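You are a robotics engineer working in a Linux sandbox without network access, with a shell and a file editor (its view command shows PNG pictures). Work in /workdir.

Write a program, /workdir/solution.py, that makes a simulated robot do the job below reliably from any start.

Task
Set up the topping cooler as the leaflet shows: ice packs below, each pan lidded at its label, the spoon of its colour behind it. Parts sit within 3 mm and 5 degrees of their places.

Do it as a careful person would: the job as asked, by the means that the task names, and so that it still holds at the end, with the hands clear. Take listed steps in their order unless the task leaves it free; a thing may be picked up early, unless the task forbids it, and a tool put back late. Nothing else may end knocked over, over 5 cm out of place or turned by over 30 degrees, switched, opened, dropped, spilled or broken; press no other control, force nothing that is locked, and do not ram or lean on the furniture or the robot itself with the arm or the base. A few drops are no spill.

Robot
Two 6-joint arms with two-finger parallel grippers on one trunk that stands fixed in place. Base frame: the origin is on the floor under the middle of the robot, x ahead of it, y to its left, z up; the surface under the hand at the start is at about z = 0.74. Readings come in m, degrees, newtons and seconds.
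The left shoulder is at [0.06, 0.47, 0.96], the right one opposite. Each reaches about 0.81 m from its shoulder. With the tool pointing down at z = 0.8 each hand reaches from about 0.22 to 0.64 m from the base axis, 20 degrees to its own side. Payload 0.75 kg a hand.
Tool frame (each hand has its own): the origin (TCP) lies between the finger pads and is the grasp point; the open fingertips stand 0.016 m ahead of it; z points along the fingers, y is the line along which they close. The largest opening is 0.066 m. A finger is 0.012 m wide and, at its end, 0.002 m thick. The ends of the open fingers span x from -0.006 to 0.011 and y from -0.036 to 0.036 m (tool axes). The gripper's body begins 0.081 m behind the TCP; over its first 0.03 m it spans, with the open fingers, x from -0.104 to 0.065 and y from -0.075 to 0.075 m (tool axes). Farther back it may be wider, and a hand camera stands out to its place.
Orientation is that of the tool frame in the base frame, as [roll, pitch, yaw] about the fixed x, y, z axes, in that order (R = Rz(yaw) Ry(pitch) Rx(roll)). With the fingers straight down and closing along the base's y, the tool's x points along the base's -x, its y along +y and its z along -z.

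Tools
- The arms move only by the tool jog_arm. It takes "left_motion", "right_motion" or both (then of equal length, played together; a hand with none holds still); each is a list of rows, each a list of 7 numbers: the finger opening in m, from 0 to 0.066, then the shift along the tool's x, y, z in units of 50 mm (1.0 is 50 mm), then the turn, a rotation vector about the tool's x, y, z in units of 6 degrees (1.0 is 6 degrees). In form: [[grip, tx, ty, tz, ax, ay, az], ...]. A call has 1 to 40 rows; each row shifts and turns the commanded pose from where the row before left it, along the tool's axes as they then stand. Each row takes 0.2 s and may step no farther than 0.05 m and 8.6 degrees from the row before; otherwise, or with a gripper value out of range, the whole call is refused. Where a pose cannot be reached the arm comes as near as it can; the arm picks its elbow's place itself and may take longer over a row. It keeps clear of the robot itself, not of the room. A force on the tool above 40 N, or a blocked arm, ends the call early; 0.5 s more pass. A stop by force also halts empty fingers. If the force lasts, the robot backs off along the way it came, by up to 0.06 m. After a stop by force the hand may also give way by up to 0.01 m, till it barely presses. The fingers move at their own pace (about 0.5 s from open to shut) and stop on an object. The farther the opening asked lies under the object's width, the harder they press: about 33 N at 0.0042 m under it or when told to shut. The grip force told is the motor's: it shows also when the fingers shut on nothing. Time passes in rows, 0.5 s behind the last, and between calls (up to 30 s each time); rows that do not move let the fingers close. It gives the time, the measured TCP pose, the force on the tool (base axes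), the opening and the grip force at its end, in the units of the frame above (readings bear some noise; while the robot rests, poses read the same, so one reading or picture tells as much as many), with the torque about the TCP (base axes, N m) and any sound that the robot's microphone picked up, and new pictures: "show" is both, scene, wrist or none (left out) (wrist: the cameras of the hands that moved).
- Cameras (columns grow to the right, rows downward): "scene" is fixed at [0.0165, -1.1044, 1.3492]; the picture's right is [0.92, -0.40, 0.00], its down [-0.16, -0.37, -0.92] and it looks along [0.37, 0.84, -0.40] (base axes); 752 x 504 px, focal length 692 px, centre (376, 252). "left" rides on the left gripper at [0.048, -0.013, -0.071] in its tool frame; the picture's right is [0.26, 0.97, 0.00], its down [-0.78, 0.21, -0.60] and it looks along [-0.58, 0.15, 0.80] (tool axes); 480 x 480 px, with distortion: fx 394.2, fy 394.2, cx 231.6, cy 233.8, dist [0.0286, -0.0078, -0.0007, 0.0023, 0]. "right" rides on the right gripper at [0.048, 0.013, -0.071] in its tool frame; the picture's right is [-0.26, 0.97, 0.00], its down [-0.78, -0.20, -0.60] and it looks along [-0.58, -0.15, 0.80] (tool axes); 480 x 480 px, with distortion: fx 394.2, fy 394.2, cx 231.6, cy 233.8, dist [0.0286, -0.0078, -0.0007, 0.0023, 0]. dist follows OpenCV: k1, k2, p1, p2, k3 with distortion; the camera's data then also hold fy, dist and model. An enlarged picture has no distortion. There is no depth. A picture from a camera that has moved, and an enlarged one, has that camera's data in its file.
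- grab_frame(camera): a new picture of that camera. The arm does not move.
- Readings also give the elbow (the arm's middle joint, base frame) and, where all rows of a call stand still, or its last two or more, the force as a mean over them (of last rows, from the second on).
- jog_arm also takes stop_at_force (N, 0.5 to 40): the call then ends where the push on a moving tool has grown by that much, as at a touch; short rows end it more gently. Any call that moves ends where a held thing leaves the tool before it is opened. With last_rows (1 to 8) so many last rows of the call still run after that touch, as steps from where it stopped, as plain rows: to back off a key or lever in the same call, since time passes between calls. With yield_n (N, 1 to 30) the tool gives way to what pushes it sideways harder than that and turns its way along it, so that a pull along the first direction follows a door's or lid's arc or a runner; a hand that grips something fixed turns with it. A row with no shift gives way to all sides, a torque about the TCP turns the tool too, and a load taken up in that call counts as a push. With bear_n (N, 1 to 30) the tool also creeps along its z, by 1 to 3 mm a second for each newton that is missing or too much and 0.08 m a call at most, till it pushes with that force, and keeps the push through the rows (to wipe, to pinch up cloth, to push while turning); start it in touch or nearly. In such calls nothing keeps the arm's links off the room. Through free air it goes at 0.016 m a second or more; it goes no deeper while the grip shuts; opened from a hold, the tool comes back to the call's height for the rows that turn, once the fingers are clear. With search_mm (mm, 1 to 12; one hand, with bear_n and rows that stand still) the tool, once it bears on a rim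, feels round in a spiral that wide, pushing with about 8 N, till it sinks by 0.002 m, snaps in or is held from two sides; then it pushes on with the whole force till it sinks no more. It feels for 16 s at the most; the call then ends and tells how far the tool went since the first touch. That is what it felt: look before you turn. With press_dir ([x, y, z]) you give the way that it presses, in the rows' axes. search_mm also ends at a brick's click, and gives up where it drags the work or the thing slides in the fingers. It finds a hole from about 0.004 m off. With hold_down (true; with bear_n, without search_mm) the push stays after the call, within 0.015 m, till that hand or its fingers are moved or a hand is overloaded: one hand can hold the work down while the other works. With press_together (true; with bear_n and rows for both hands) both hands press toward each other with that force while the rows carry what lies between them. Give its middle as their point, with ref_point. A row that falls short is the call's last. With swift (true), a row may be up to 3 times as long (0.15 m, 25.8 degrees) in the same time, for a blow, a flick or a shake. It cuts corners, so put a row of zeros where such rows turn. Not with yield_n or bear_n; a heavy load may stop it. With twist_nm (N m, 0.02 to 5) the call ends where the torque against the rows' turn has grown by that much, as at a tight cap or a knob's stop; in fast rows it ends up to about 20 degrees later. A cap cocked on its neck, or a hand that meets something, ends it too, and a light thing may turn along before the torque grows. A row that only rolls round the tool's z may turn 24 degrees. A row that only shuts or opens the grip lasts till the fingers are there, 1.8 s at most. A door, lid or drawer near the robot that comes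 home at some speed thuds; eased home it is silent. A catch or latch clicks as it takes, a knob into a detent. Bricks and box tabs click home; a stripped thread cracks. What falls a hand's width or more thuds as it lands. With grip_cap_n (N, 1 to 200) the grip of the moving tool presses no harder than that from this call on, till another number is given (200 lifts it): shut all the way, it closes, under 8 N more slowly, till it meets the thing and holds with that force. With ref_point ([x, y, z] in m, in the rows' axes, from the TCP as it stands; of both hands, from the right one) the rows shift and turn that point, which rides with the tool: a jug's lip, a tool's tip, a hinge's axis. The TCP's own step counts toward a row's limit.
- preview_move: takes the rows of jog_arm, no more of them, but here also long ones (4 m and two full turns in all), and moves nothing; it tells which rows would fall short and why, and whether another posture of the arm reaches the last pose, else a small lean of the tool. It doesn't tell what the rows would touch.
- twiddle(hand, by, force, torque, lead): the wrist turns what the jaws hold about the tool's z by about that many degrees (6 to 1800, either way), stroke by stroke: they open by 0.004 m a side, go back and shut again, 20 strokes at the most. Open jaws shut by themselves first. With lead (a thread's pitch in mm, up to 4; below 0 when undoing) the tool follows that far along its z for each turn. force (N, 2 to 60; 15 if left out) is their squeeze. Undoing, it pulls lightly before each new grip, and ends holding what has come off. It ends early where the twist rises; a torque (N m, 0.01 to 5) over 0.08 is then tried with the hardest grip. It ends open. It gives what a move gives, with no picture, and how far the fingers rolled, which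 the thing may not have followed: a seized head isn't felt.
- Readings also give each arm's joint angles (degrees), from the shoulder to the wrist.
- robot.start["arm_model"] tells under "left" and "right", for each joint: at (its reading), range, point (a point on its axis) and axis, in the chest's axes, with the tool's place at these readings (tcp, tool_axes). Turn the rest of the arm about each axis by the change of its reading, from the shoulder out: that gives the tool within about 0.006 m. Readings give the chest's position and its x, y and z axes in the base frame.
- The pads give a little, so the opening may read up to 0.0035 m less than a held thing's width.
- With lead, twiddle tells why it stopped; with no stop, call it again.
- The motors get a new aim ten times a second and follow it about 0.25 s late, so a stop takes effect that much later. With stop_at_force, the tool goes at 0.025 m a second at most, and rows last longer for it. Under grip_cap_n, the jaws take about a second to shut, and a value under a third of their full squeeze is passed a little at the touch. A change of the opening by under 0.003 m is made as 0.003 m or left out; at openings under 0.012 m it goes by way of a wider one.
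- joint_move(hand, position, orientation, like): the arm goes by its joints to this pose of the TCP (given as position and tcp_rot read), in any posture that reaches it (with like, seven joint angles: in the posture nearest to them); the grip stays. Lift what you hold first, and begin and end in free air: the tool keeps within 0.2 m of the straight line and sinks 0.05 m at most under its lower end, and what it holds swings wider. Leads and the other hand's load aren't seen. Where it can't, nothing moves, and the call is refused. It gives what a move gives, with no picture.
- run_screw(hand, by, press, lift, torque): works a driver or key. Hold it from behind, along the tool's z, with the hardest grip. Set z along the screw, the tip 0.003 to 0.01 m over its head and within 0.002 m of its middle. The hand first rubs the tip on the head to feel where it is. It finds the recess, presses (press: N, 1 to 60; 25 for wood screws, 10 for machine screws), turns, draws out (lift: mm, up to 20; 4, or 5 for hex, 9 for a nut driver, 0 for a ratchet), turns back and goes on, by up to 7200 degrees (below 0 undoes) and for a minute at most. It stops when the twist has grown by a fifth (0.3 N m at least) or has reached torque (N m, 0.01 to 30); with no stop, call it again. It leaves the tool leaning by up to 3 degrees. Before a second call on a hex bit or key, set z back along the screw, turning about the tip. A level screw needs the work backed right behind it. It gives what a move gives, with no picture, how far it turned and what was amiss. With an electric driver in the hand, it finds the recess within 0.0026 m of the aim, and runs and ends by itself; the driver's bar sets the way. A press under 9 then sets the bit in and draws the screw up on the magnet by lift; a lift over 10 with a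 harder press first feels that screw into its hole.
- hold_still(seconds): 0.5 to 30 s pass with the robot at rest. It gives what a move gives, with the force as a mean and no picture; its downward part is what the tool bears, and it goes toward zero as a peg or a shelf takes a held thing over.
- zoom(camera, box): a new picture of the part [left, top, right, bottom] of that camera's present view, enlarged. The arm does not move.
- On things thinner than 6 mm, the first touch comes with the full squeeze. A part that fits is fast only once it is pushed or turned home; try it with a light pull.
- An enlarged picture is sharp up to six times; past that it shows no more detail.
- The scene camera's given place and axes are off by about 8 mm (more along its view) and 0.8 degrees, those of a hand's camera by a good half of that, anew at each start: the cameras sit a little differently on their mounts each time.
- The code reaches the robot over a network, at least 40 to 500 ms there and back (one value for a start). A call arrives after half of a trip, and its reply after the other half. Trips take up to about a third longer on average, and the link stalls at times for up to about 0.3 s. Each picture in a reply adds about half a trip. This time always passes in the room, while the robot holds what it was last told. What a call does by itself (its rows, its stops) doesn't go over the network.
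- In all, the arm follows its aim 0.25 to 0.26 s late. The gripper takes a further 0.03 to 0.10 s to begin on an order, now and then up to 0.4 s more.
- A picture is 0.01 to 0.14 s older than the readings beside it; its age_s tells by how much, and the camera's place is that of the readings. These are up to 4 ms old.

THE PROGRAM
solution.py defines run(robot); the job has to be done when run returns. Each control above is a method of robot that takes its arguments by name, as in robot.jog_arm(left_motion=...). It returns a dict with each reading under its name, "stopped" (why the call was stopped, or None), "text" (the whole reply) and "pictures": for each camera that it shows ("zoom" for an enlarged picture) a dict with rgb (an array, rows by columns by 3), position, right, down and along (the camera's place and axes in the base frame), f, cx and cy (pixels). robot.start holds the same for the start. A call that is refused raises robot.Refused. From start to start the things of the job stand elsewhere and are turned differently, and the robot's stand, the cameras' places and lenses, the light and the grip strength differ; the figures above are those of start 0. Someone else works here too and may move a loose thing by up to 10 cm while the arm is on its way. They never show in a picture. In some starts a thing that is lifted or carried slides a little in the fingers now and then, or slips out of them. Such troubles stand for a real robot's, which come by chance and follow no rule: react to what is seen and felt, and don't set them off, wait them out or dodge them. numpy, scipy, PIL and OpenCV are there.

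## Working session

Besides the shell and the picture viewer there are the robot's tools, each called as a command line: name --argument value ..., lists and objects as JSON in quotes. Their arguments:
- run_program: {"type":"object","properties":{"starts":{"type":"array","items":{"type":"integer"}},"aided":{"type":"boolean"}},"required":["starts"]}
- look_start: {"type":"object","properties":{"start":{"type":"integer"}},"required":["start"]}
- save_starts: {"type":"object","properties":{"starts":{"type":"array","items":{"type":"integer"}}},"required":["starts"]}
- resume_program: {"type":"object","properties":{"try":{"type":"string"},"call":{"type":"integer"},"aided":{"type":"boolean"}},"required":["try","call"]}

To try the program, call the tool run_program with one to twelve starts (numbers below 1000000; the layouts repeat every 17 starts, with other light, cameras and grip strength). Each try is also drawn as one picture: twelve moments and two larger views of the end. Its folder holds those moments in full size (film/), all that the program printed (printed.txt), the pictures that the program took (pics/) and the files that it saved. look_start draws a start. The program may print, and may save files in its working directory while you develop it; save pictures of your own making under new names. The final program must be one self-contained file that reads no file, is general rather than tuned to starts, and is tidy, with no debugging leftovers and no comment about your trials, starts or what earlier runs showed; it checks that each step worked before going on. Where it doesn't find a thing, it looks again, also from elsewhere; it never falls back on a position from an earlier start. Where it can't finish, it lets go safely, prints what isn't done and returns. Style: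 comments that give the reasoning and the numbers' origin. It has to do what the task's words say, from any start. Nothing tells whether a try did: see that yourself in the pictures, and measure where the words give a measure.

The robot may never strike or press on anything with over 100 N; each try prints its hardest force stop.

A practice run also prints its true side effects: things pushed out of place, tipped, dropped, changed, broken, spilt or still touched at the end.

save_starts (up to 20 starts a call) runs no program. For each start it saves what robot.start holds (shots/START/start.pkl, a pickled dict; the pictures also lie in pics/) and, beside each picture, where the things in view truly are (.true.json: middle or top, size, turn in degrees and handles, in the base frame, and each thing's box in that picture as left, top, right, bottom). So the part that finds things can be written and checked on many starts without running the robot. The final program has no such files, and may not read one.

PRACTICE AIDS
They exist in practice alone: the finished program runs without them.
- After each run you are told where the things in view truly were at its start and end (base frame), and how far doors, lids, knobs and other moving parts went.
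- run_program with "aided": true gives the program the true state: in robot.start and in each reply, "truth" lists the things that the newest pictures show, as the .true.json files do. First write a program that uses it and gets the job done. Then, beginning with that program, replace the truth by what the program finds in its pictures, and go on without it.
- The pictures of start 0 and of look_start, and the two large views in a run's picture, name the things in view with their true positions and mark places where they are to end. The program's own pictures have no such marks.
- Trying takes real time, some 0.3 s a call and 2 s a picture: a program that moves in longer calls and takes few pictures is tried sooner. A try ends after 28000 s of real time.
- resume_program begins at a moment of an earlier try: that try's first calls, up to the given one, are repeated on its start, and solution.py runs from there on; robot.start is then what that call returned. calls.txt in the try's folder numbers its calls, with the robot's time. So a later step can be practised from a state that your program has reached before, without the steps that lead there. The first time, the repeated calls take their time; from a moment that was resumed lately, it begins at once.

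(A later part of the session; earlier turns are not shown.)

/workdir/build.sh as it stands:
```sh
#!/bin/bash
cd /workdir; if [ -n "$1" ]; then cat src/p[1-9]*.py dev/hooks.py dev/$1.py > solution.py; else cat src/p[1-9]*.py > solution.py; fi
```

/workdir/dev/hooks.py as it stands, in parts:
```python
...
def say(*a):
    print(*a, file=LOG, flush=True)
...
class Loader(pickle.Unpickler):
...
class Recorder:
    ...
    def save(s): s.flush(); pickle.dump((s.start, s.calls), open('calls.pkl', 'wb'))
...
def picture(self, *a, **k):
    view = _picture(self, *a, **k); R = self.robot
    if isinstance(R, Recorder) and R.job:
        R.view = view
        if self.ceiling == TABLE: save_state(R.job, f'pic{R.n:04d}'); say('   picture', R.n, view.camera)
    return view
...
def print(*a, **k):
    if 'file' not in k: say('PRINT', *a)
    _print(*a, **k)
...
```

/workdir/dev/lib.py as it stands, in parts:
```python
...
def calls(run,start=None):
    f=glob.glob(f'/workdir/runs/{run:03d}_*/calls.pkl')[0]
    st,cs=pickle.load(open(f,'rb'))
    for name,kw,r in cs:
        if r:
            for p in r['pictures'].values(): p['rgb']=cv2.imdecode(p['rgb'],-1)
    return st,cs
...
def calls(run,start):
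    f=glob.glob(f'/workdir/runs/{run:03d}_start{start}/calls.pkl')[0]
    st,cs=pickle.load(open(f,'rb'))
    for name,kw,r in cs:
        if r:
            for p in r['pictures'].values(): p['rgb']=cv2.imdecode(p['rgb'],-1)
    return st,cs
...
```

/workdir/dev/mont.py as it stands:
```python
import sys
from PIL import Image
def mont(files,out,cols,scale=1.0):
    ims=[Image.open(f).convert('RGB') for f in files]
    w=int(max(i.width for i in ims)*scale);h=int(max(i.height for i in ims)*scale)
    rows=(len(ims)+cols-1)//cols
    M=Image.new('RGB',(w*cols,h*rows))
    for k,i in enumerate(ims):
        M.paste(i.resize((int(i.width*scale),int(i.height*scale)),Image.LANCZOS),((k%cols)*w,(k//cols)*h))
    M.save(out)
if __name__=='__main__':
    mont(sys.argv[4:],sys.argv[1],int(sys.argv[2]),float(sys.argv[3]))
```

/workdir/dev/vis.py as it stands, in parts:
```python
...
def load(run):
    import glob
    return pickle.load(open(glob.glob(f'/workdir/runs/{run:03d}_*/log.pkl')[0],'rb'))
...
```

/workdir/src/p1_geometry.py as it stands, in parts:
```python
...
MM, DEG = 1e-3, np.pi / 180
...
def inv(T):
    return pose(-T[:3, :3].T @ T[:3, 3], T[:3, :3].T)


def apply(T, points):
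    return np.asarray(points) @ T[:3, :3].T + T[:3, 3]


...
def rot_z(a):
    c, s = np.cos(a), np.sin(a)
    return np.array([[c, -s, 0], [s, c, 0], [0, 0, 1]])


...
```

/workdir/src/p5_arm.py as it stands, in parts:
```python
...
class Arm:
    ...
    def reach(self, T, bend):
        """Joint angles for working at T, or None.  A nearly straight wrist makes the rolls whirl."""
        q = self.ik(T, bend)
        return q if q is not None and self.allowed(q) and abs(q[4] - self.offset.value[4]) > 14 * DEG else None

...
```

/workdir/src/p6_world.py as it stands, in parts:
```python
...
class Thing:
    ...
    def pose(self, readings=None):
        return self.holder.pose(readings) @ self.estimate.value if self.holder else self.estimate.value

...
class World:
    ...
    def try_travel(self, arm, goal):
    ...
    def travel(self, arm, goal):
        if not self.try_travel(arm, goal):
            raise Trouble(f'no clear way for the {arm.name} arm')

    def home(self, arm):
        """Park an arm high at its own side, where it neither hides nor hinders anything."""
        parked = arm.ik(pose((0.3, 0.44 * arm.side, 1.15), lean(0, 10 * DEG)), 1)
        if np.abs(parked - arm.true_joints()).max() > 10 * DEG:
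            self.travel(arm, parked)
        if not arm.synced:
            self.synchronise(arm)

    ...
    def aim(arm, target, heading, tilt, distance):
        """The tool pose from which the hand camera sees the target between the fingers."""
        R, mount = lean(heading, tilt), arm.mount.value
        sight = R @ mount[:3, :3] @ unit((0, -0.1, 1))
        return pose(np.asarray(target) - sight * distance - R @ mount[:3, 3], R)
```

```bash
cd /workdir && sed -n '/^labels/,$p' runs/019_start0/log.txt | cut -c1-200 | head -170
```

```text
labels ('brown', 'blue', 'red')
  plan brown spoon 3.7 8.7
LEG call 49 t=132 brown spoon left g=0.0 at [0.489 0.419 0.746] c=1.9 tilt=55F q=[-14  11 138 145  28  21] -> seat [0.623 0.    0.754] c=6.4 tilt=60F q=[-50  64  38  60  46 103]
      travel left 29 [-14.   1. 136. 124.  19.  43.] [ 0.15  0.28 -0.1   0.56  0.06 -0.91]
   picture 52 scene
   picture 53 left
    see left stand (109, 0.67) (110, 0.71) [-0.4  0.1  0.6  0.2 -0.3  0. ]
    see left brown spoon (14, 0.7) None [-0.3 -0.6  0.  -0.7 -1.8  0.1]
      settle [1.9] [ 0.3  0.2 -0.3  0.2 -0.1 -0.1]
   picture 55 scene
   picture 56 left
    see left stand (109, 0.81) (110, 0.8) [-0.1  0.  -0.1  0.1 -0.4  0. ]
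    see left brown spoon (24, 0.82) (24, 0.82) [ 0.4 -0.1 -0.4 -0.1 -0.6 -0.7]
      settle [1.7 1.4] [ 0.3  0.  -0.4 -0.1 -0.3 -0. ]
      settle [5.  3.5 1.6 0.6] [ 0.3  0.  -0.5  0.2 -0.2  0.1]
      settle [1.8 0.6] [ 0.4 -0.  -0.4  0.4 -0.3 -0.2]
   picture 63 scene
   picture 64 left
    see left stand (91, 0.83) (91, 0.84) [-0.   0.  -0.1 -0.  -0.2 -0. ]
    see left brown spoon (34, 0.77) (33, 0.79) [ 0.3  0.2  0.1  0.2  0.2 -0.4]
      settle [0.6] [ 0.4 -0.  -0.4  0.4 -0.3 -0.2]
    gripped 12.4
   picture 67 left
    see left brown spoon (17, 0.82) (16, 0.82) (17, 0.83) [-1.5  0.7 -0.6 -0.1  0.4  0.2]
    in hand [ 0.2  0.9 -0.8  0.3  0.4 -0.1]
      travel left 32 [-51.  60.  31.  52.  52. 115.] [ 0.12  0.37 -0.91 -0.84  0.24  1.21]
   picture 69 left
    see left brown spoon (17, 0.83) (17, 0.83) (17, 0.83) [ 0.1 -0.   0.3 -0.  -0.2  0.1]
   picture 70 scene
    see scene cooler (360, 0.74) (362, 0.74) [ 0. -0. -0. -0. -0. -0.]
    see left cooler (85, 0.58) (84, 0.56) [ 0.2  0.  -0.2  0.   0.   0. ]
    see scene brown spoon (31, 0.24) [0. 0. 0. 0. 0. 0.]
      settle [5.3 3.3 1.7] [ 0.4  0.4 -1.3 -0.4  0.   0.8]
      settle [2.5 2.2 3.3 3.3 6.9] [ 0.4 -0.  -0.3 -0.2 -0.3  0.7]
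   picture 78 left
    see left brown spoon (17, 0.84) (17, 0.84) (17, 0.84) [-0.   0.   0.3 -0.  -0.1  0.1]
   picture 79 scene
    see scene cooler (389, 0.74) (389, 0.74) [-0.  -0.   0.2 -0.  -0.  -0. ]
    see left cooler (76, 0.64) (76, 0.61) [ 0.1 -0.1  0.   0.   0.   0. ]
    see scene brown spoon (31, 0.22) [0. 0. 0. 0. 0. 0.]
      settle [3.8 1.1 1.4 3.1 2.4 1.8 2.5 1.4 5. ] [ 0.1  0.4 -0.5 -0.2 -0.1  0.5]
      settle [3.9 2.  4.1 4.3] [ 0.1  0.5 -0.9 -0.1  0.   0.6]
      settle [5.2 2.2 2.9 3.4] [ 0.1  0.2 -0.5  0.  -0.3  0.3]
      settle [2.  2.  2.4 0.7] [ 0.1 -0.  -0.3 -0.2 -0.2  0.4]
      settle [1.3] [ 0.1 -0.  -0.4 -0.3 -0.2  0.6]
      settle [3.5 2.7 2.  2.3] [ 0.3  0.1 -0.  -0.1 -0.5  0.3]
      settle [2.3 1.6 1.7 2.  1.8 1.3] [ 0.5  0.1  0.1  0.2 -0.6  0.1]
   picture 111 left
    see left brown spoon (17, 0.74) (17, 0.71) (17, 0.84) [ 2.3 -0.2  6.6 -0.3 -1.1  0.6]
   picture 112 scene
    see scene cooler (356, 0.64) (356, 0.64) [-0.   0.1  0.2 -0.   0.1 -0. ]
    see left cooler (54, 0.69) (54, 0.72) [ 0.1  0.2 -0.4  0.1 -0.  -0. ]
    see scene brown spoon (32, 0.72) [-3.1 -0.6 -5.2 -0.1  3.5  0.8]
    hover [-1.2 -2.9  4.1 -0.6  2.3  1.7]
      settle [4.9] [ 0.5  0.1  0.1  0.2 -0.6  0.1]
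      settle [4.9 3.4 2.2 2.3 2.4 2. ] [ 0.3  0.3  0.  -0.2 -0.5  0.4]
   picture 118 left
    see left brown spoon (19, 0.44) (19, 0.42) (18, 0.74) [-3.8 -0.4  3.5 -0.3  0.2  0.5]
   picture 119 scene
    see scene cooler (350, 0.63) (351, 0.63) [-0.1  0.1 -0.3 -0.1 -0.2 -0. ]
    see left cooler (46, 0.67) (46, 0.65) [ 0.  -0.1  0.1  0.1 -0.  -0. ]
    see scene brown spoon (33, 0.83) [ 1.2 -1.4 -3.5 -0.5  1.1  0.6]
    hover [-1.5 -1.8  3.6 -0.9  1.4  3.8]
      settle [3.4] [ 0.3  0.3  0.  -0.2 -0.5  0.4]
      settle [3.4 2.5 2.  2.2 2.5 1.7] [ 0.4  0.6 -0.1 -0.2 -0.4  0.6]
   picture 125 left
    see left brown spoon (19, 0.61) (16, 0.74) (17, 0.83) [ 0.2  0.3  3.4  0.  -1.7  0.3]
   picture 126 scene
    see scene cooler (340, 0.62) (340, 0.62) [-0.1  0.  -0.3 -0.1 -0.  -0. ]
    see left cooler (48, 0.66) (48, 0.66) [ 0.  -0.   0.1  0.  -0.  -0. ]
    see scene brown spoon (32, 0.83) [-2.1 -0.4 -3.6 -0.   2.6  0.6]
    hover [-1.5 -0.2  3.4 -0.1  0.8  4.2]
      settle [2.7] [ 0.4  0.6 -0.1 -0.2 -0.4  0.6]
   picture 130 scene
   picture 131 left
    see scene cooler (427, 0.67) (427, 0.66) [-0.1  0.  -0.3 -0.   0.1  0. ]
    see left cooler (155, 0.53) (155, 0.53) [-0.  -0.1  0.2 -0.   0.   0. ]
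    see left brown spoon (21, 0.12) (21, 0.5) [ 4.2  3.1 -1.1  9.4 -3.1 -0.1]
    see scene brown spoon (33, 0.11) [0. 0. 0. 0. 0. 0.]
  off seat 4.2 9.8 [ 2.797  2.847 -1.162]
  plan brown spoon 1.4 9.4
LEG call 131 t=249 brown spoon right g=0.0 at [0.627 0.003 0.753] c=3.5 tilt=63F q=[ 50  60  48 -69  43 -82] -> seat [ 0.624 -0.     0.754] c=5.8 tilt=60F q=[  50   62   41  -60   43 -103]
      travel left 31 [ -8. -26.  98.   1.  98.  -8.] [-0.16 -0.5   0.67 -0.13 -0.19 -0.32]
      travel right 29 [ 50.  56.  46. -63.  46. -90.] [ 0.33  0.24 -0.33 -0.5   0.4   0.64]
   picture 135 scene
   picture 136 right
    see right cooler (90, 0.59) (89, 0.59) [-0.1  0.5 -0.3  0.1  0.1 -0. ]
    see right brown spoon (15, 0.65) (15, 0.63) [ 0.9 -1.6  0.2  2.2  1.   0.8]
      settle [2.9 1.7] [-0.   0.3 -0.4  0.   0.4 -0.1]
   picture 139 scene
   picture 140 right
    see right cooler (107, 0.66) (108, 0.69) [-0.1 -0.4 -1.  -0.1 -0.2 -0. ]
    see right brown spoon (24, 0.35) (23, 0.73) [-2.4  5.   4.2  2.4  0.4  0.3]
      settle [3.1 1.7 0.8] [ 0.   0.4 -0.5  0.2  0.4 -0.3]
      settle [1.6 1.3] [-0.1  0.4 -0.4 -0.   0.3 -0.2]
      settle [1.4] [-0.1  0.5 -0.5 -0.1  0.3 -0.2]
   picture 146 scene
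   picture 147 right
    see right cooler (99, 0.63) (99, 0.65) [-0.  -0.1  0.2  0.  -0.1 -0. ]
    see right brown spoon (33, 0.75) (32, 0.8) [ 0.1  0.3  0.4  0.5 -0.1  0.3]
      settle [3.  3.6 2.  0.9] [ 0.   0.4 -0.1 -0.3  0.3  0.1]
    gripped 12.4
   picture 153 right
    see right brown spoon (15, 0.87) (17, 0.73) (16, 0.86) [ 3.9 -2.3  0.8 -0.8 -1.7 -0.1]
    in hand [-0.7 -0.4 -2.3  0.4 -1.7 -0. ]
      travel right 13 [  50.   57.   36.  -50.   49. -117.] [-0.06 -0.03 -0.07  0.19 -0.29 -0.23]
   picture 155 right
    see right brown spoon (15, 0.88) (14, 0.88) (15, 0.89) [ 0.1 -0.1  0.3 -0.1 -0.1  0.1]
   picture 156 scene
    see scene cooler (392, 0.73) (392, 0.74) [ 1.  -0.4  0.7 -0.1  0.1 -0.4]
    see right cooler (66, 0.65) (65, 0.65) [ 0.2  0.2 -0.7  0.  -0.  -0.1]
    see scene brown spoon (31, 0.3) [0. 0. 0. 0. 0. 0.]
      settle [4.5 4.8 2.9 2.4 2.7 1.7] [-0.1  0.3  0.  -0.   0.1 -0. ]
      settle [4.6 1.2] [-0.1  0.5 -0.4  0.1  0.3 -0.4]
   picture 163 right
    see right brown spoon (15, 0.89) (15, 0.89) (17, 0.9) [-0.2 -0.1  0.3 -0.  -0.   0. ]
   picture 164 scene
    see scene cooler (389, 0.72) (389, 0.72) [ 0.1  0.   0.6 -0.  -0.  -0.1]
    see right cooler (54, 0.84) (55, 0.81) [-0.   0.  -0.4  0.  -0.  -0. ]
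    see scene brown spoon (31, 0.26) [0. 0. 0. 0. 0. 0.]
      settle [3.6 2.3 0.9] [-0.1  0.4 -0.2  0.   0.2 -0.3]
      settle [7.9 7.8 7.8 7.4] [ 0.2  1.1  0.3  1.   0.4 -0.3]
PRINT something is in the way of the right hand; trying again
      travel right 2 [  50.   58.   34.  -49.   50. -117.] [ 0.09 -0.4   0.45 -0.28 -0.15  0.37]
   picture 173 right
    see right brown spoon (14, 0.88) (14, 0.87) (17, 0.9) [-0.7  0.8  0.4  0.3  0.4  0.1]
   picture 174 scene
    see scene cooler (393, 0.73) (393, 0.73) [ 0.  -0.   0.4 -0.   0.  -0. ]
    see right cooler (44, 0.72) (43, 0.72) [ 0.2  0.2 -0.3 -0.   0.   0. ]
    see scene brown spoon (32, 0.28) [0. 0. 0. 0. 0. 0.]
      settle [3.9 3.1 2.8 3.1 2. ] [ 0.1  0.1  0.4 -0.2  0.1  0. ]
      settle [4. 1.] [ 0.1  0.1  0.3 -0.1  0.2 -0.1]
   picture 180 right
    see right brown spoon (14, 0.89) (14, 0.89) (17, 0.9) [-0.4  0.1  0.2  0.1  0.1  0.1]
   picture 181 scene
    see scene cooler (378, 0.72) (377, 0.72) [-0.1  0.1  0.2  0.  -0.  -0. ]
    see right cooler (48, 0.73) (48, 0.73) [-0.  -0.1 -0.4  0.   0.   0. ]
    see scene brown spoon (30, 0.26) [0. 0. 0. 0. 0. 0.]
      settle [2.9 1.7 2.4 2.4 1. ] [ 0.1  0.2  0.2  0.1  0.3 -0.1]
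      settle [6.9 7.2 7.5 7.2] [ 0.2  1.2  0.3  1.   0.5 -0.2]
PRINT something is in the way of the right hand; trying again
      travel right 2 [  50.   58.   34.  -50.   50. -117.] [-0.1   0.73 -1.43  0.43  0.29 -0.73]
   picture 192 right
    see right brown spoon (14, 0.73) (15, 0.87) (17, 0.9) [-5.   0.5  1.2  0.3  2.1  0. ]
   picture 193 scene
    see scene cooler (395, 0.74) (395, 0.73) [-0.  -0.   0.5 -0.  -0.  -0. ]
    see right cooler (60, 0.68) (60, 0.68) [ 0.   0.  -0.3  0.  -0.  -0. ]
    see scene brown spoon (34, 0.63) [-2.9  0.3 -4.9 -0.1  3.2 -0.4]
      settle [0.6] [ 0.   0.8 -0.9  0.1  0.5 -0.5]
      settle [3.9 2.  2.2 2.9 2. ] [-0.1  0.7 -0.8  0.1  0.4 -0.5]
   picture 199 right
    see right brown spoon (15, 0.64) (15, 0.74) (15, 0.88) [ 0.  -0.7  4.2 -0.1 -1.6 -0.3]
   picture 200 scene
    see scene cooler (368, 0.74) (367, 0.74) [-0.1  0.1  0.7 -0.  -0.   0. ]
    see right cooler (55, 0.61) (54, 0.61) [-0.1 -0.  -0.4  0.  -0.  -0. ]
    see scene brown spoon (35, 0.53) [-0.8  0.9 -4.8  0.2  2.2 -0.2]
      settle [2.9 2.  2.1 0.8] [-0.3  0.8 -0.8  0.2  0.3 -0.6]
      settle [5.3 5.4 4.9 4.8] [-0.1  1.  -0.1  0.9  0.4 -0.5]
PRINT something is in the way of the right hand; trying again
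      travel right 3 [  52.   60.   33.  -61.   54. -106.] [ 0.1   0.25 -0.83 -0.09  0.23 -0.49]
   picture 211 right
    see right brown spoon (16, 0.65) (16, 0.83) (16, 0.87) [-1.3  0.2  1.4  0.1  0.1 -0.1]
   picture 212 scene
    see scene cooler (379, 0.73) (379, 0.73) [-0.  -0.   0.6 -0.1 -0.   0. ]
    see right cooler (45, 0.53) (45, 0.53) [ 0.1  0.1 -0.3  0.   0.1  0. ]
    see scene brown spoon (35, 0.78) [-3.9 -0.4 -2.  -0.2  2.6  0.4]
      settle [1.8] [-0.2  0.8 -1.1  0.2  0.4 -0.8]
      settle [3.1 1.5 1.4] [-0.1  0.7 -1.1  0.2  0.5 -0.7]
   picture 216 right
    see right brown spoon (16, 0.67) (17, 0.72) (16, 0.89) [ 1.4 -0.8  4.4 -0.2 -2.6 -0.3]
```

View /workdir/runs/019_start0/film.png

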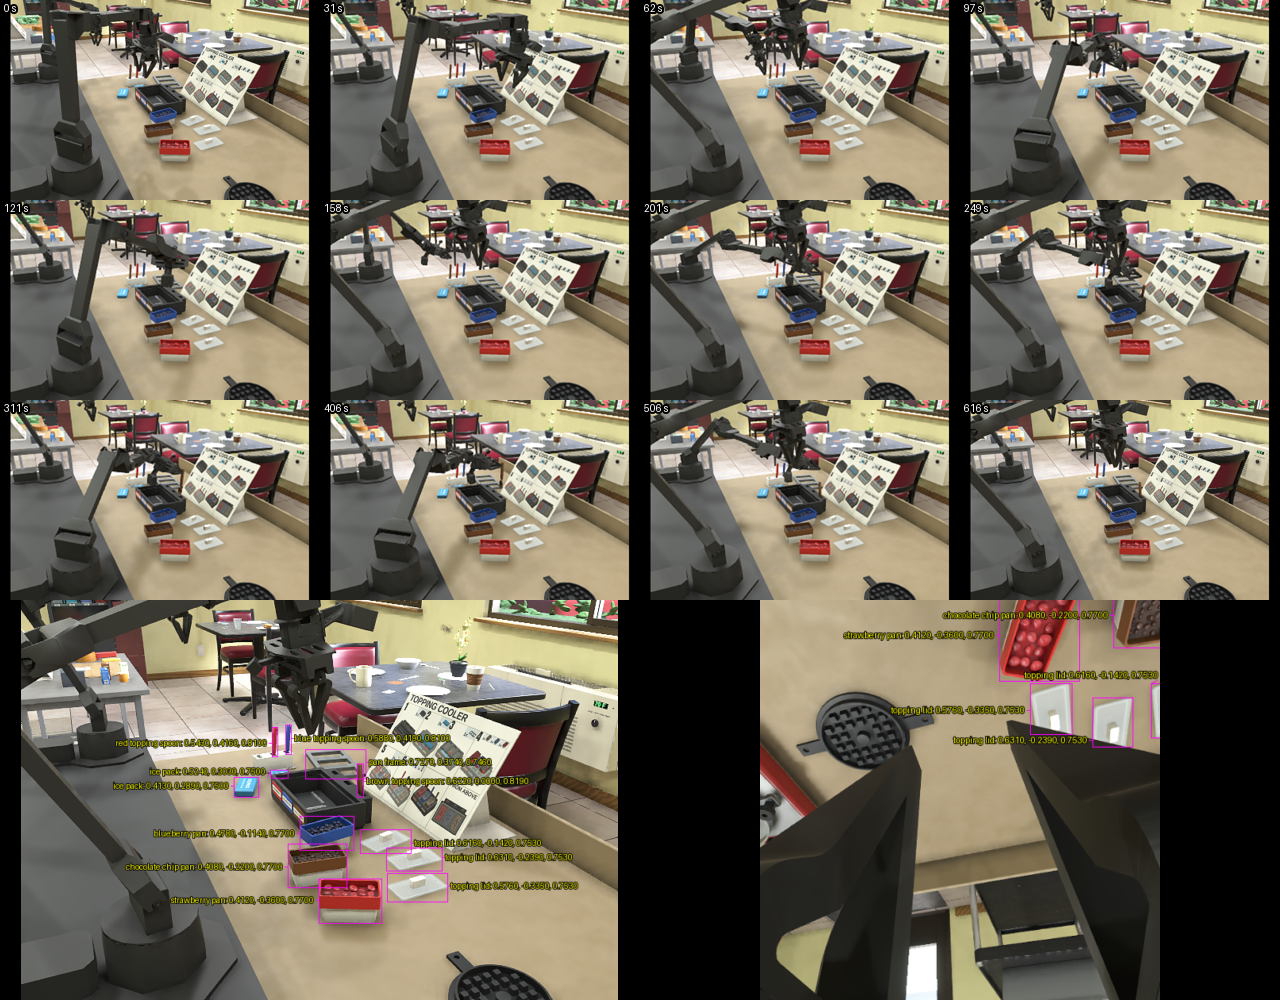

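```bash
cd /workdir && python3 dev/mont.py dev/m0.png 3 1 runs/019_start0/ov/00{56,64,67,69,78}.png runs/019_start0/ov/0131.png && python3 dev/mont.py dev/m1.png 2 1 runs/019_start0/ov/00{70,79}.png runs/019_start0/ov/0{112,130}.png; cd dev; python3 -c "
from lib import *
st,cs=calls(19,0)
last=None
for k,(n,kw,r) in enumerate(cs):
    if r and r['pictures']:
        for t in r.get('truth',[]):
            if t['name'].startswith('brown') :
                s=(t['centre'],t['yaw'],t['tilt'],t['foot_top_z'])
                if s!=last: print(k+1,s)
                last=s
" | head -70
```

```text
4 ([0.498, 0.413, 0.81], -86.0, 5, [0.745, 0.875])
67 ([0.5, 0.415, 0.889], -86.0, 5, [0.823, 0.954])
69 ([0.625, -0.009, 0.9], -96.0, 1, [0.834, 0.965])
70 ([0.625, -0.009, 0.9], -96.0, 1, [0.835, 0.965])
78 ([0.625, -0.014, 0.889], -96.0, 2, [0.824, 0.955])
111 ([0.622, -0.011, 0.821], -94.0, 3, [0.756, 0.886])
118 ([0.62, -0.009, 0.821], -93.0, 1, [0.756, 0.886])
125 ([0.62, -0.009, 0.821], -94.0, 1, [0.756, 0.886])
130 ([0.622, -0.019, 0.819], -90.0, 14, [0.752, 0.885])
153 ([0.621, -0.02, 0.9], -88.0, 13, [0.834, 0.966])
155 ([0.619, -0.012, 0.893], -82.0, 4, [0.827, 0.958])
163 ([0.619, -0.011, 0.879], -82.0, 4, [0.814, 0.944])
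164 ([0.619, -0.011, 0.879], -82.0, 4, [0.813, 0.944])
173 ([0.619, -0.013, 0.89], -83.0, 6, [0.825, 0.956])
174 ([0.619, -0.012, 0.891], -83.0, 6, [0.825, 0.956])
180 ([0.62, -0.012, 0.878], -83.0, 6, [0.813, 0.943])
192 ([0.615, -0.012, 0.892], -83.0, 8, [0.827, 0.957])
199 ([0.618, -0.012, 0.88], -83.0, 3, [0.815, 0.945])
200 ([0.618, -0.012, 0.88], -83.0, 3, [0.814, 0.945])
211 ([0.617, -0.014, 0.894], -88.0, 3, [0.829, 0.96])
216 ([0.62, -0.013, 0.885], -89.0, 1, [0.82, 0.95])
234 ([0.616, -0.012, 0.912], -89.0, 3, [0.847, 0.978])
235 ([0.617, -0.012, 0.913], -89.0, 3, [0.847, 0.978])
241 ([0.618, -0.013, 0.894], -89.0, 2, [0.829, 0.959])
260 ([0.617, -0.013, 0.909], -89.0, 3, [0.844, 0.974])
266 ([0.619, -0.014, 0.889], -89.0, 2, [0.824, 0.954])
267 ([0.619, -0.014, 0.889], -89.0, 2, [0.824, 0.955])
277 ([0.618, -0.012, 0.923], -88.0, 3, [0.858, 0.988])
283 ([0.62, -0.013, 0.898], -87.0, 1, [0.832, 0.963])
302 ([0.621, -0.011, 0.84], -87.0, 1, [0.775, 0.906])
309 ([0.62, -0.011, 0.838], -85.0, 1, [0.773, 0.903])
310 ([0.62, -0.011, 0.838], -85.0, 1, [0.773, 0.904])
314 ([0.619, -0.011, 0.844], -85.0, 1, [0.779, 0.909])
319 ([0.622, 0.0, 0.819], -91.0, 14, [0.752, 0.885])
```

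View /workdir/dev/m0.png

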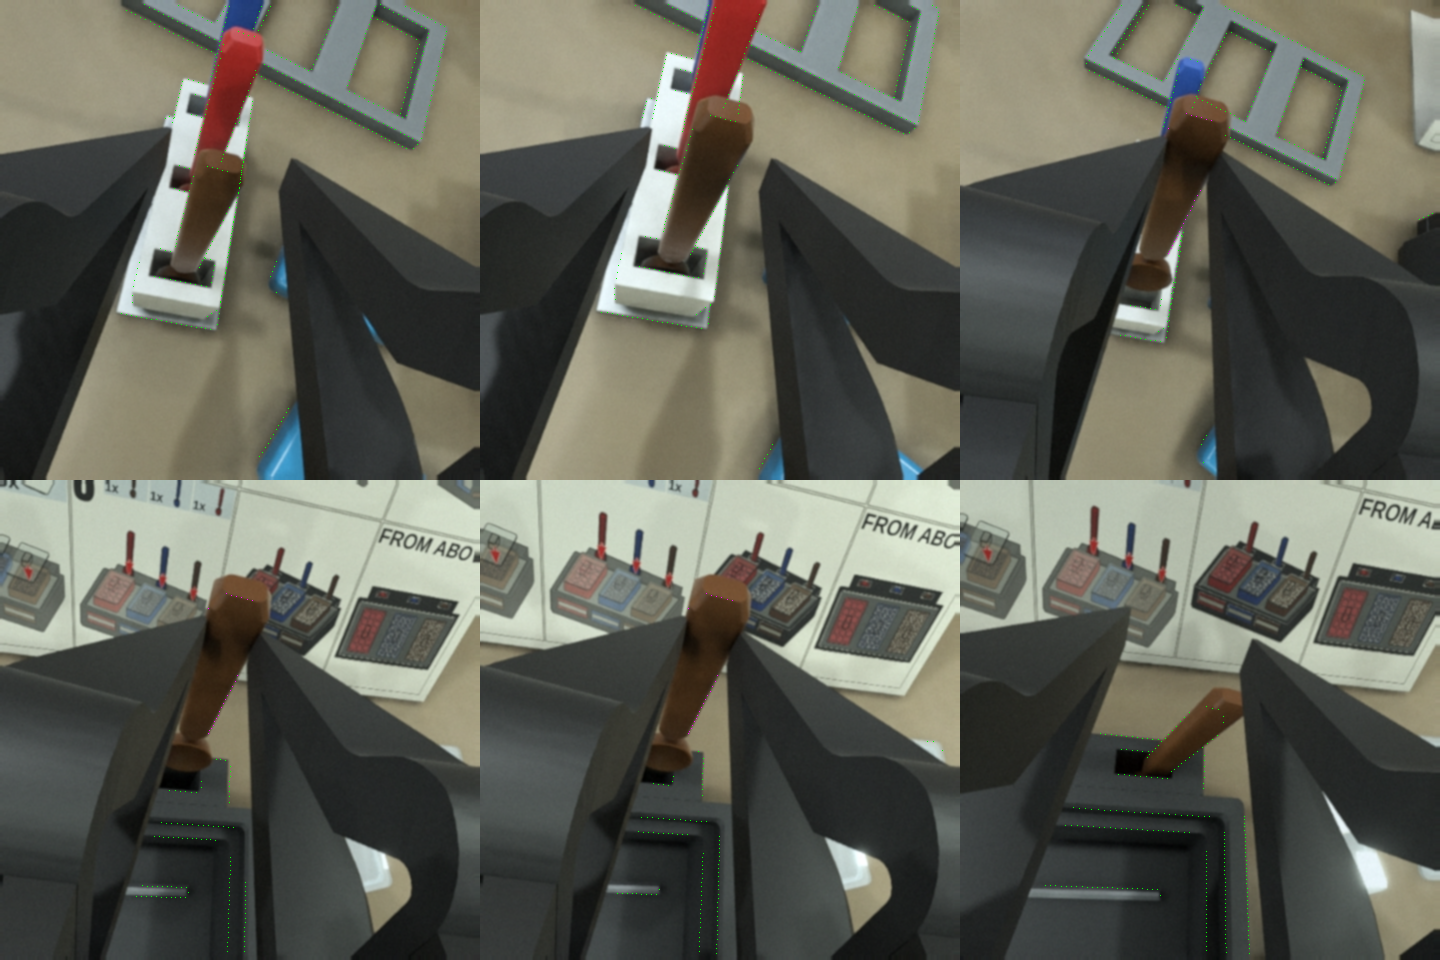

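View /workdir/dev/m1.png

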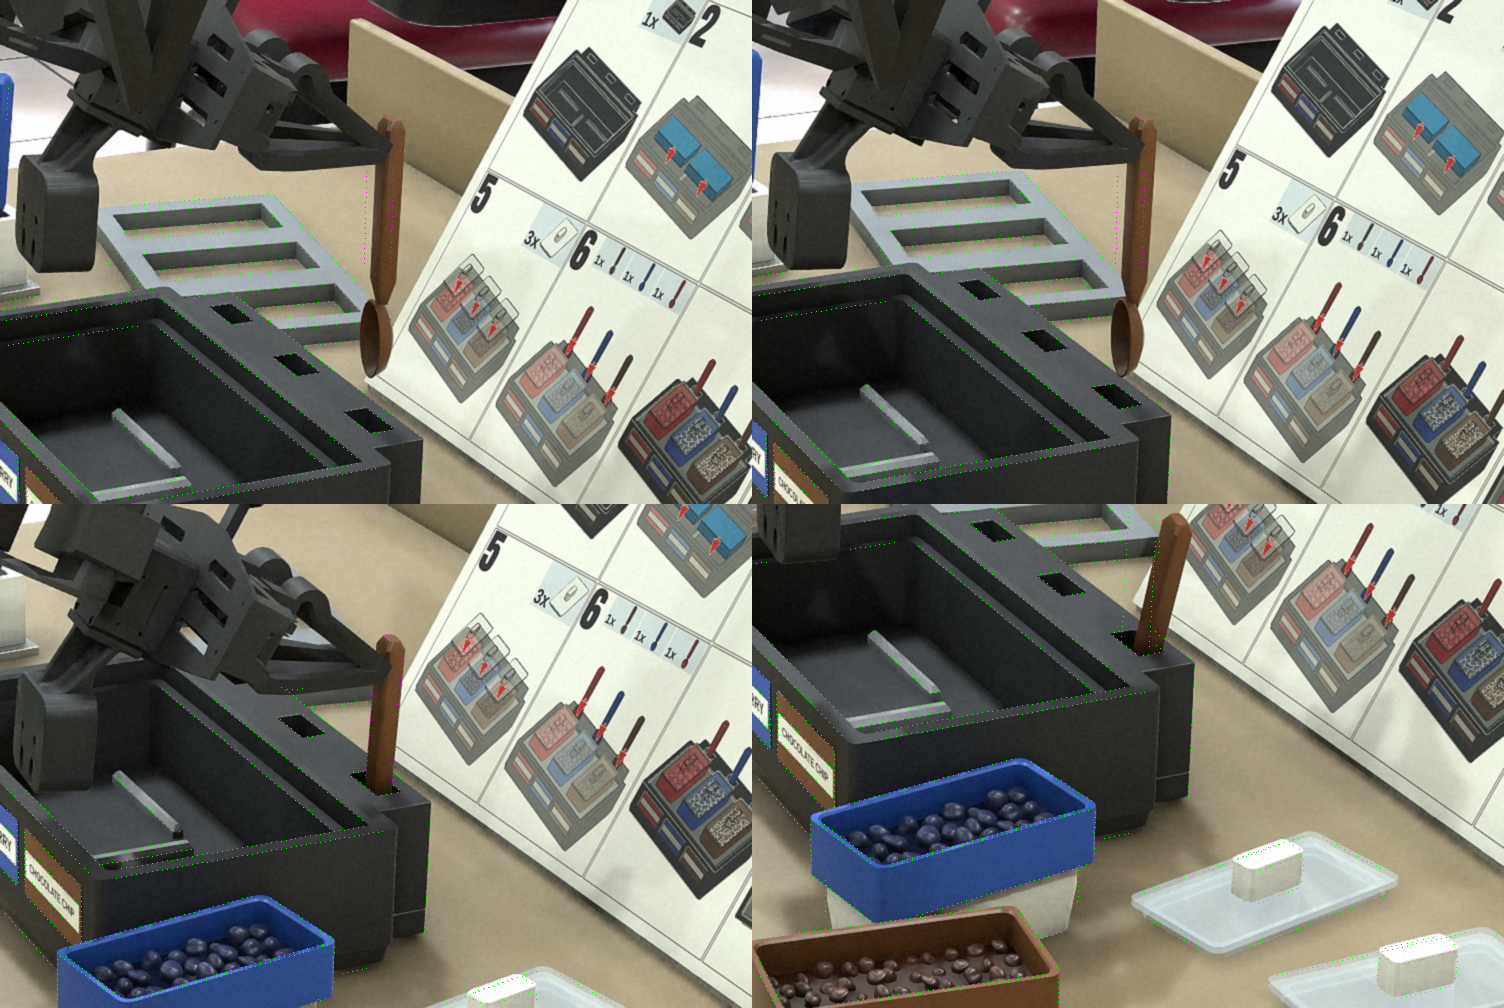

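```bash
cd /workdir && cat >> dev/hooks.py <<'EOF'
def resumed(robot, folder, name, body):
    R = Recorder(robot); R.start = pickle.load(open(f'/workdir/runs/{folder}/calls.pkl', 'rb'))[0]; R.n = int(name[3:]); R.last = {'time_s': 0}
    L = Loader(open(f'/workdir/runs/{folder}/state/{name}.pkl', 'rb')); L.robot = R; R.job = L.load(); t0 = time.time()
    try: body(R, R.job, R.job.world)
    except Exception: print(traceback.format_exc())
    finally: R.save(); say('END', R.n, R.last['time_s'], time.time() - t0)
def truth_of(R, word):
    return [(t['centre'], t['yaw'], t['tilt']) for t in R.truth or [] if word in t['name']]
EOF
cat > dev/e11.py <<'EOF'
def body(R, job, W):
    L, Rt = W.arms['left'], W.arms['right']; sp = L.load
    for yaw in (-90, -45, 0):
        P = pose((0.33, 0.0, 0.93), rot_z(yaw * DEG))
        T = P @ inv(sp.estimate.value)
        q = next((q for q in (L.reach(T, 1), L.reach(T, -1)) if q is not None), None)
        say('spoon', yaw, q)
        if q is None: continue
        W.home(Rt); W.travel(L, q)
        W.picture('scene', apply(sp.pose(), (0, 0, 0.065)), 0.16)
        W.picture('left')
        for heading in (60, 90, 120):
            for tilt in (55, 50, 60):
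                T = W.aim(Rt, apply(sp.pose(), (0, 0, 0.065)), (heading + 180) * DEG, -tilt * DEG, 0.2)
                q = next((q for q in (Rt.reach(T, 1), Rt.reach(T, -1)) if q is not None), None)
                if q is not None and W.try_travel(Rt, q):
                    W.picture('right'); W.picture('right', apply(sp.pose(), (0, 0, 0.065)), 0.15); W.picture('right', apply(sp.pose(), (0, 0, 0.03)), 0.075); say('view', yaw, heading, tilt); break
def run(robot): resumed(robot, '019_start0', 'pic0067', body)
EOF
./build.sh e11; sed -n 64,70p runs/019_start0/calls.txt
```

```text
64 169.0 s grab_frame
65 170.7 s jog_arm
66 173.2 s jog_arm
67 173.4 s grab_frame
68 181.2 s jog_arm
69 181.4 s grab_frame
70 182.0 s zoom
```

resume_program --try "019_start0" --call 67 --aided true

```text
start 0: the program ran to its end; ended at 282 s after 49 calls; force stops 0; side effects: tc spoon2 is still touched; picture: runs/020_start0/film.png
truly, at the start (base frame, m): ice pack middle [0.413, 0.289, 0.75], turned -115.0 degrees; ice pack middle [0.524, 0.303, 0.75], turned -101.0 degrees; pan frame middle [0.727, 0.374, 0.746], turned -99.0 degrees; strawberry pan middle [0.412, -0.36, 0.77], turned -116.0 degrees; topping lid middle [0.616, -0.142, 0.753], turned -77.0 degrees; red topping spoon middle [0.543, 0.416, 0.81], turned -86.0 degrees; blueberry pan middle [0.478, -0.114, 0.77], turned -81.0 degrees; topping lid middle [0.631, -0.239, 0.753], turned -89.0 degrees; blue topping spoon middle [0.588, 0.419, 0.81], turned -86.0 degrees; chocolate chip pan middle [0.408, -0.22, 0.77], turned -97.0 degrees; topping lid middle [0.576, -0.335, 0.753], turned -87.0 degrees; brown topping spoon middle [0.498, 0.413, 0.81], turned -86.0 degrees; spoon drying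 stand middle [0.539, 0.416, 0.765], turned -86.0 degrees; topping cooler middle [0.544, 0.07, 0.776], turned -90.0 degrees
truly, at the end (base frame, m): ice pack middle [0.413, 0.289, 0.75], turned -115.0 degrees; ice pack middle [0.524, 0.303, 0.75], turned -101.0 degrees; pan frame middle [0.727, 0.374, 0.746], turned -99.0 degrees; strawberry pan middle [0.412, -0.36, 0.77], turned -116.0 degrees; topping lid middle [0.616, -0.142, 0.753], turned -77.0 degrees; red topping spoon middle [0.543, 0.416, 0.81], turned -86.0 degrees; blueberry pan middle [0.478, -0.114, 0.77], turned -81.0 degrees; topping lid middle [0.631, -0.239, 0.753], turned -89.0 degrees; blue topping spoon middle [0.588, 0.419, 0.81], turned -86.0 degrees; chocolate chip pan middle [0.408, -0.22, 0.77], turned -97.0 degrees; topping lid middle [0.576, -0.335, 0.753], turned -87.0 degrees; brown topping spoon middle [0.328, -0.006, 0.997], turned -90.0 degrees; topping cooler middle [0.544, 0.07, 0.776], turned -90.0 degrees
```

```bash
cd /workdir && grep -E "spoon|view|picture|PRINT|Trace" runs/020_start0/log.txt | tr '\n' ';' | cut -c1-1500; ls runs/020_start0/ov; python3 dev/mont.py dev/m0.png 5 0.75 $(ls runs/020_start0/ov/*.png | head -20)
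```

```text
spoon -90 [-0.808  0.151  1.742 -1.135  0.712 -1.682];   picture 70 scene;   picture 71 left;   picture 73 right;   picture 74 right;   picture 75 right;view -90 60 60;   picture 77 right;   picture 78 right;   picture 79 right;view -90 90 55;   picture 81 right;   picture 82 right;   picture 83 right;view -90 120 55;spoon -45 [-1.19   0.073  1.845  1.046  0.413  1.918];   picture 87 scene;   picture 88 left;   picture 90 right;   picture 91 right;   picture 92 right;view -45 60 60;   picture 94 right;   picture 95 right;   picture 96 right;view -45 90 55;   picture 98 right;   picture 99 right;   picture 100 right;view -45 120 55;spoon 0 [-1.401  0.445  1.301  1.069  1.345  1.496];   picture 103 scene;   picture 104 left;   picture 106 right;   picture 107 right;   picture 108 right;view 0 60 60;   picture 110 right;   picture 111 right;   picture 112 right;view 0 90 55;   picture 114 right;   picture 115 right;   picture 116 right;view 0 120 55;
0070.png
0071.png
0073.png
0074.png
0075.png
0077.png
0078.png
0079.png
0081.png
0082.png
0083.png
0087.png
0088.png
0090.png
0091.png
0092.png
0094.png
0095.png
0096.png
0098.png
0099.png
0100.png
0103.png
0104.png
0106.png
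0107.png
0108.png
0110.png
0111.png
0112.png
0114.png
0115.png
0116.png
```

View /workdir/dev/m0.png

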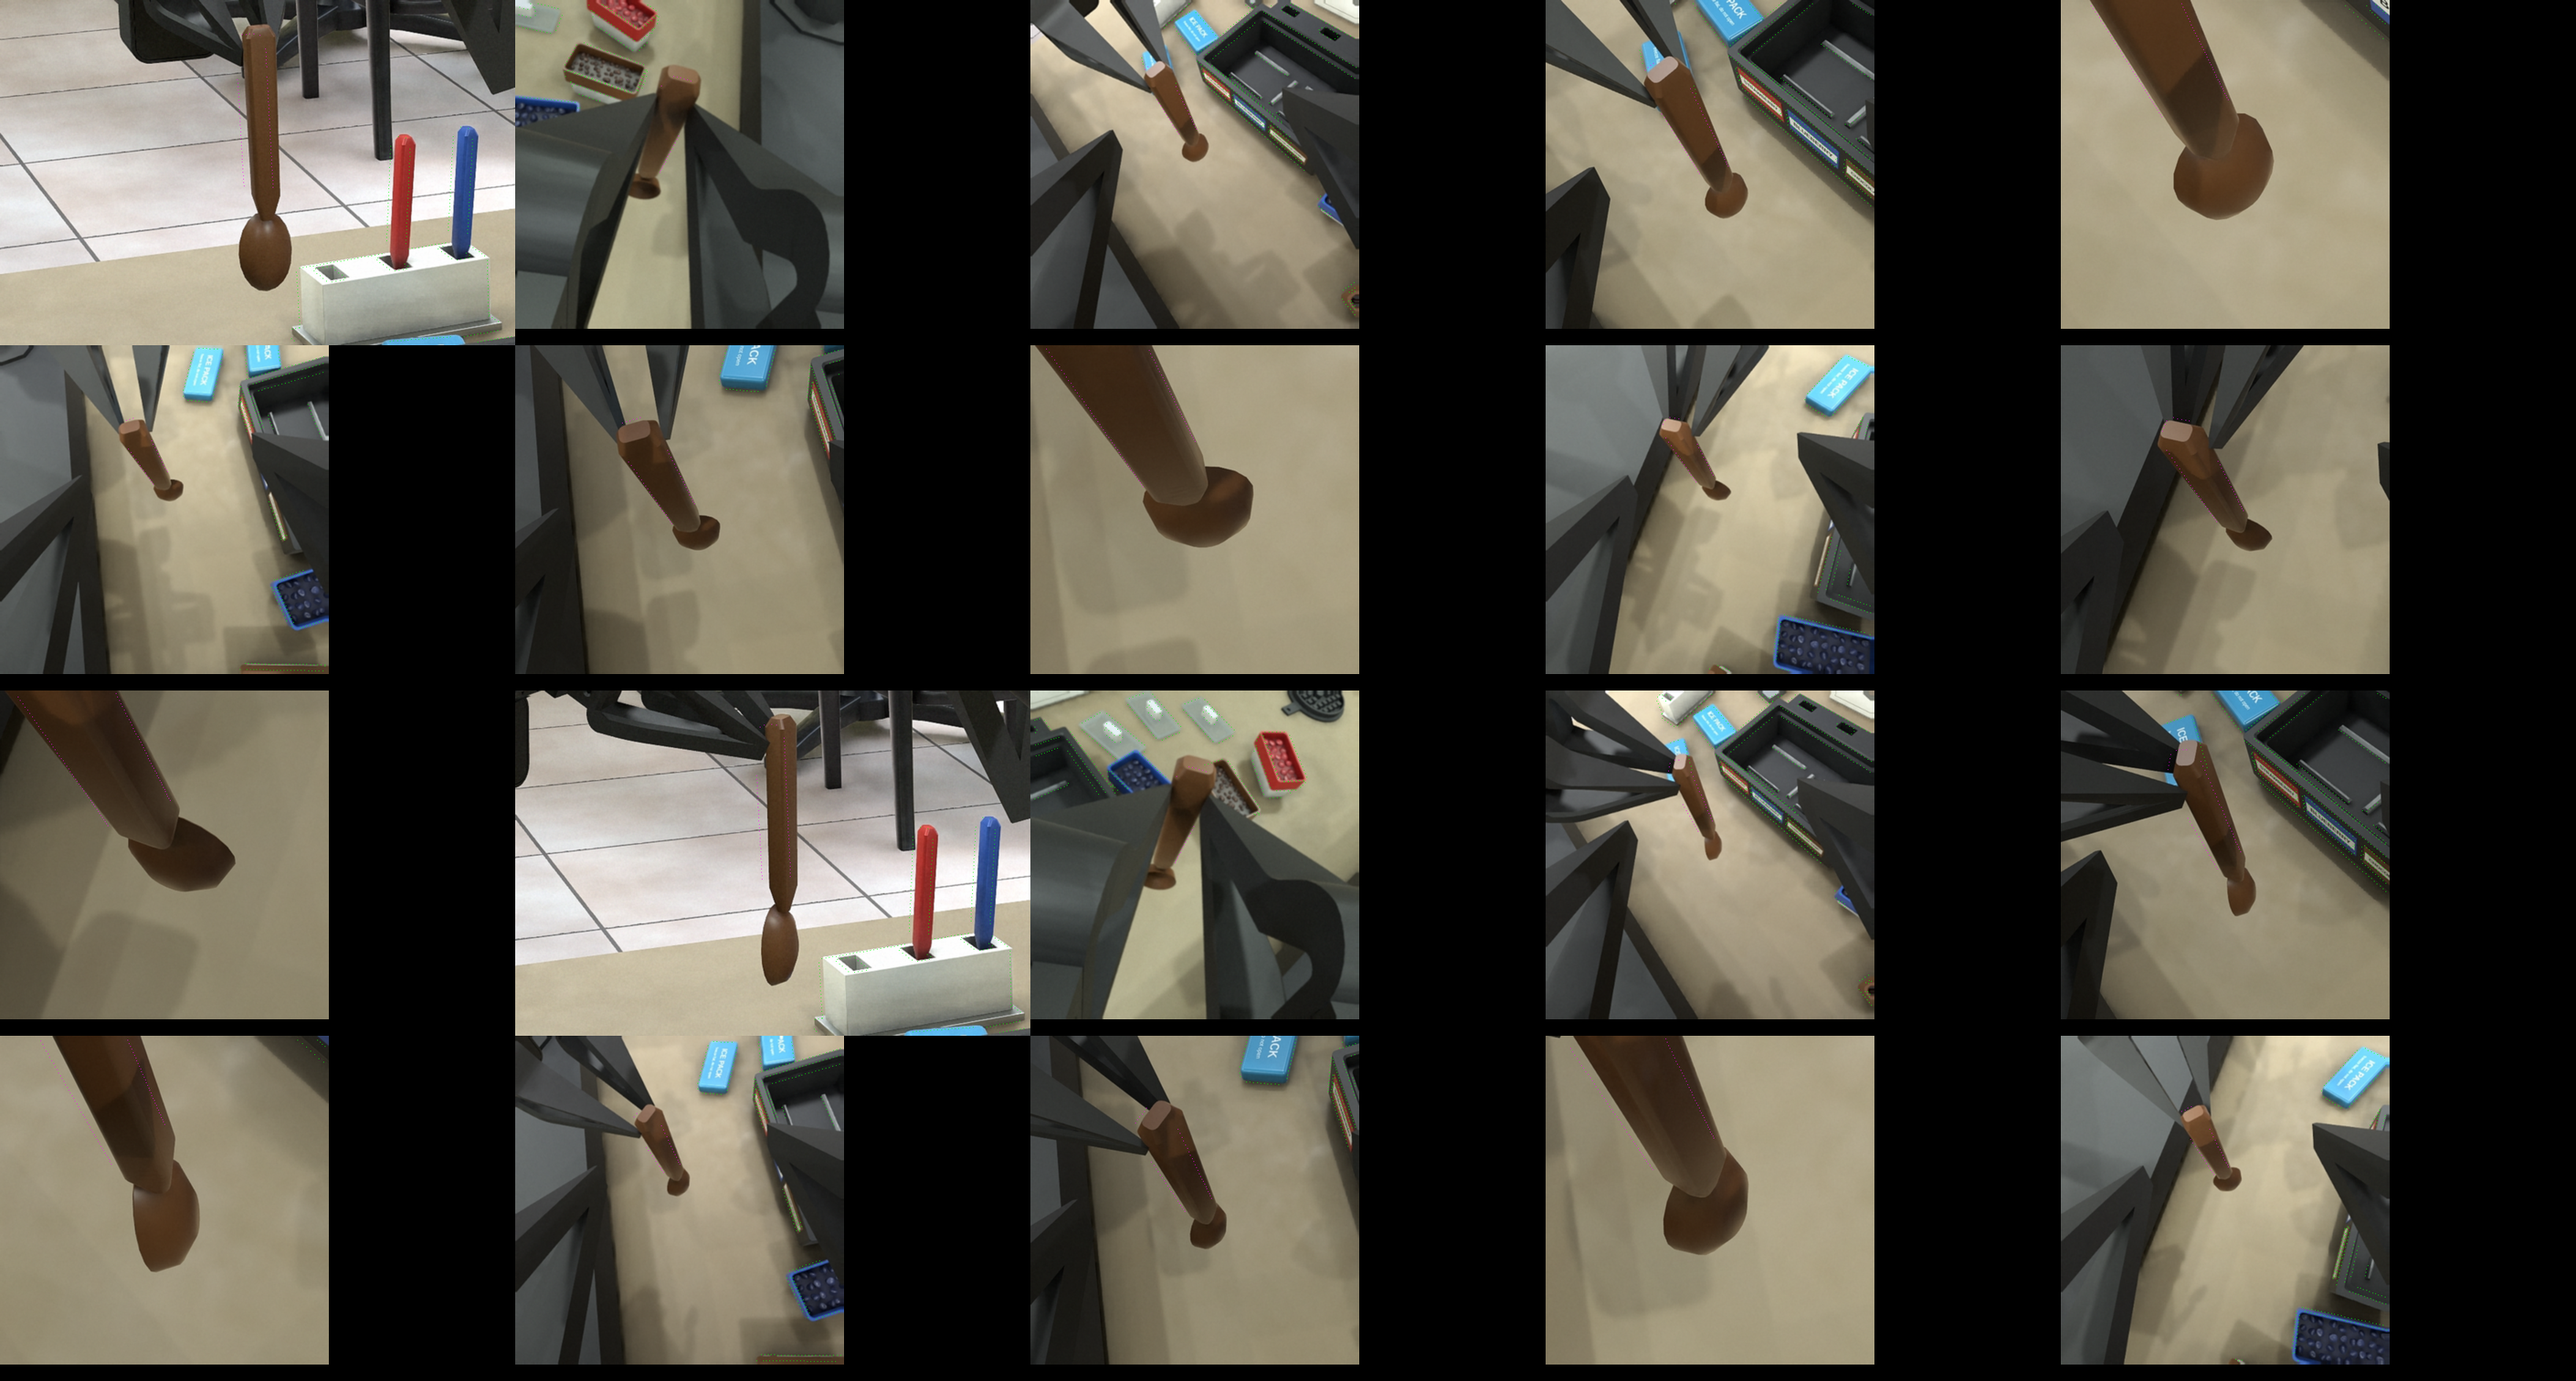

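```bash
cd /workdir/dev && cat > t23.py <<'EOF'
from lib import *
st,cs=calls(20,0)
ims=[]
for k,(n,kw,r) in enumerate(cs):
    if r and r['pictures'] and k+68 in (70,87,103):
        im=r['pictures']['zoom']['rgb'][10:460,290:500];ims.append(cv2.resize(im,None,fx=2.4,fy=2.4,interpolation=cv2.INTER_CUBIC));print(r['pictures']['zoom']['f'],[t for t in r['truth'] if 'brown' in t['name']])
save(ims,'m0.png',3)
EOF
python3 t23.py
```

```text
3712.3 [{'name': 'brown topping spoon', 'centre': [0.333, -0.004, 0.999], 'size': [0.026, 0.01, 0.13], 'yaw': 180.0, 'tilt': 2, 'foot_top_z': [0.934, 1.064]}]
3712.3 [{'name': 'brown topping spoon', 'centre': [0.331, -0.004, 0.999], 'size': [0.026, 0.01, 0.13], 'yaw': -136.0, 'tilt': 2, 'foot_top_z': [0.934, 1.065]}]
3712.3 [{'name': 'brown topping spoon', 'centre': [0.33, -0.004, 0.997], 'size': [0.026, 0.01, 0.13], 'yaw': -90.0, 'tilt': 2, 'foot_top_z': [0.932, 1.063]}]
```

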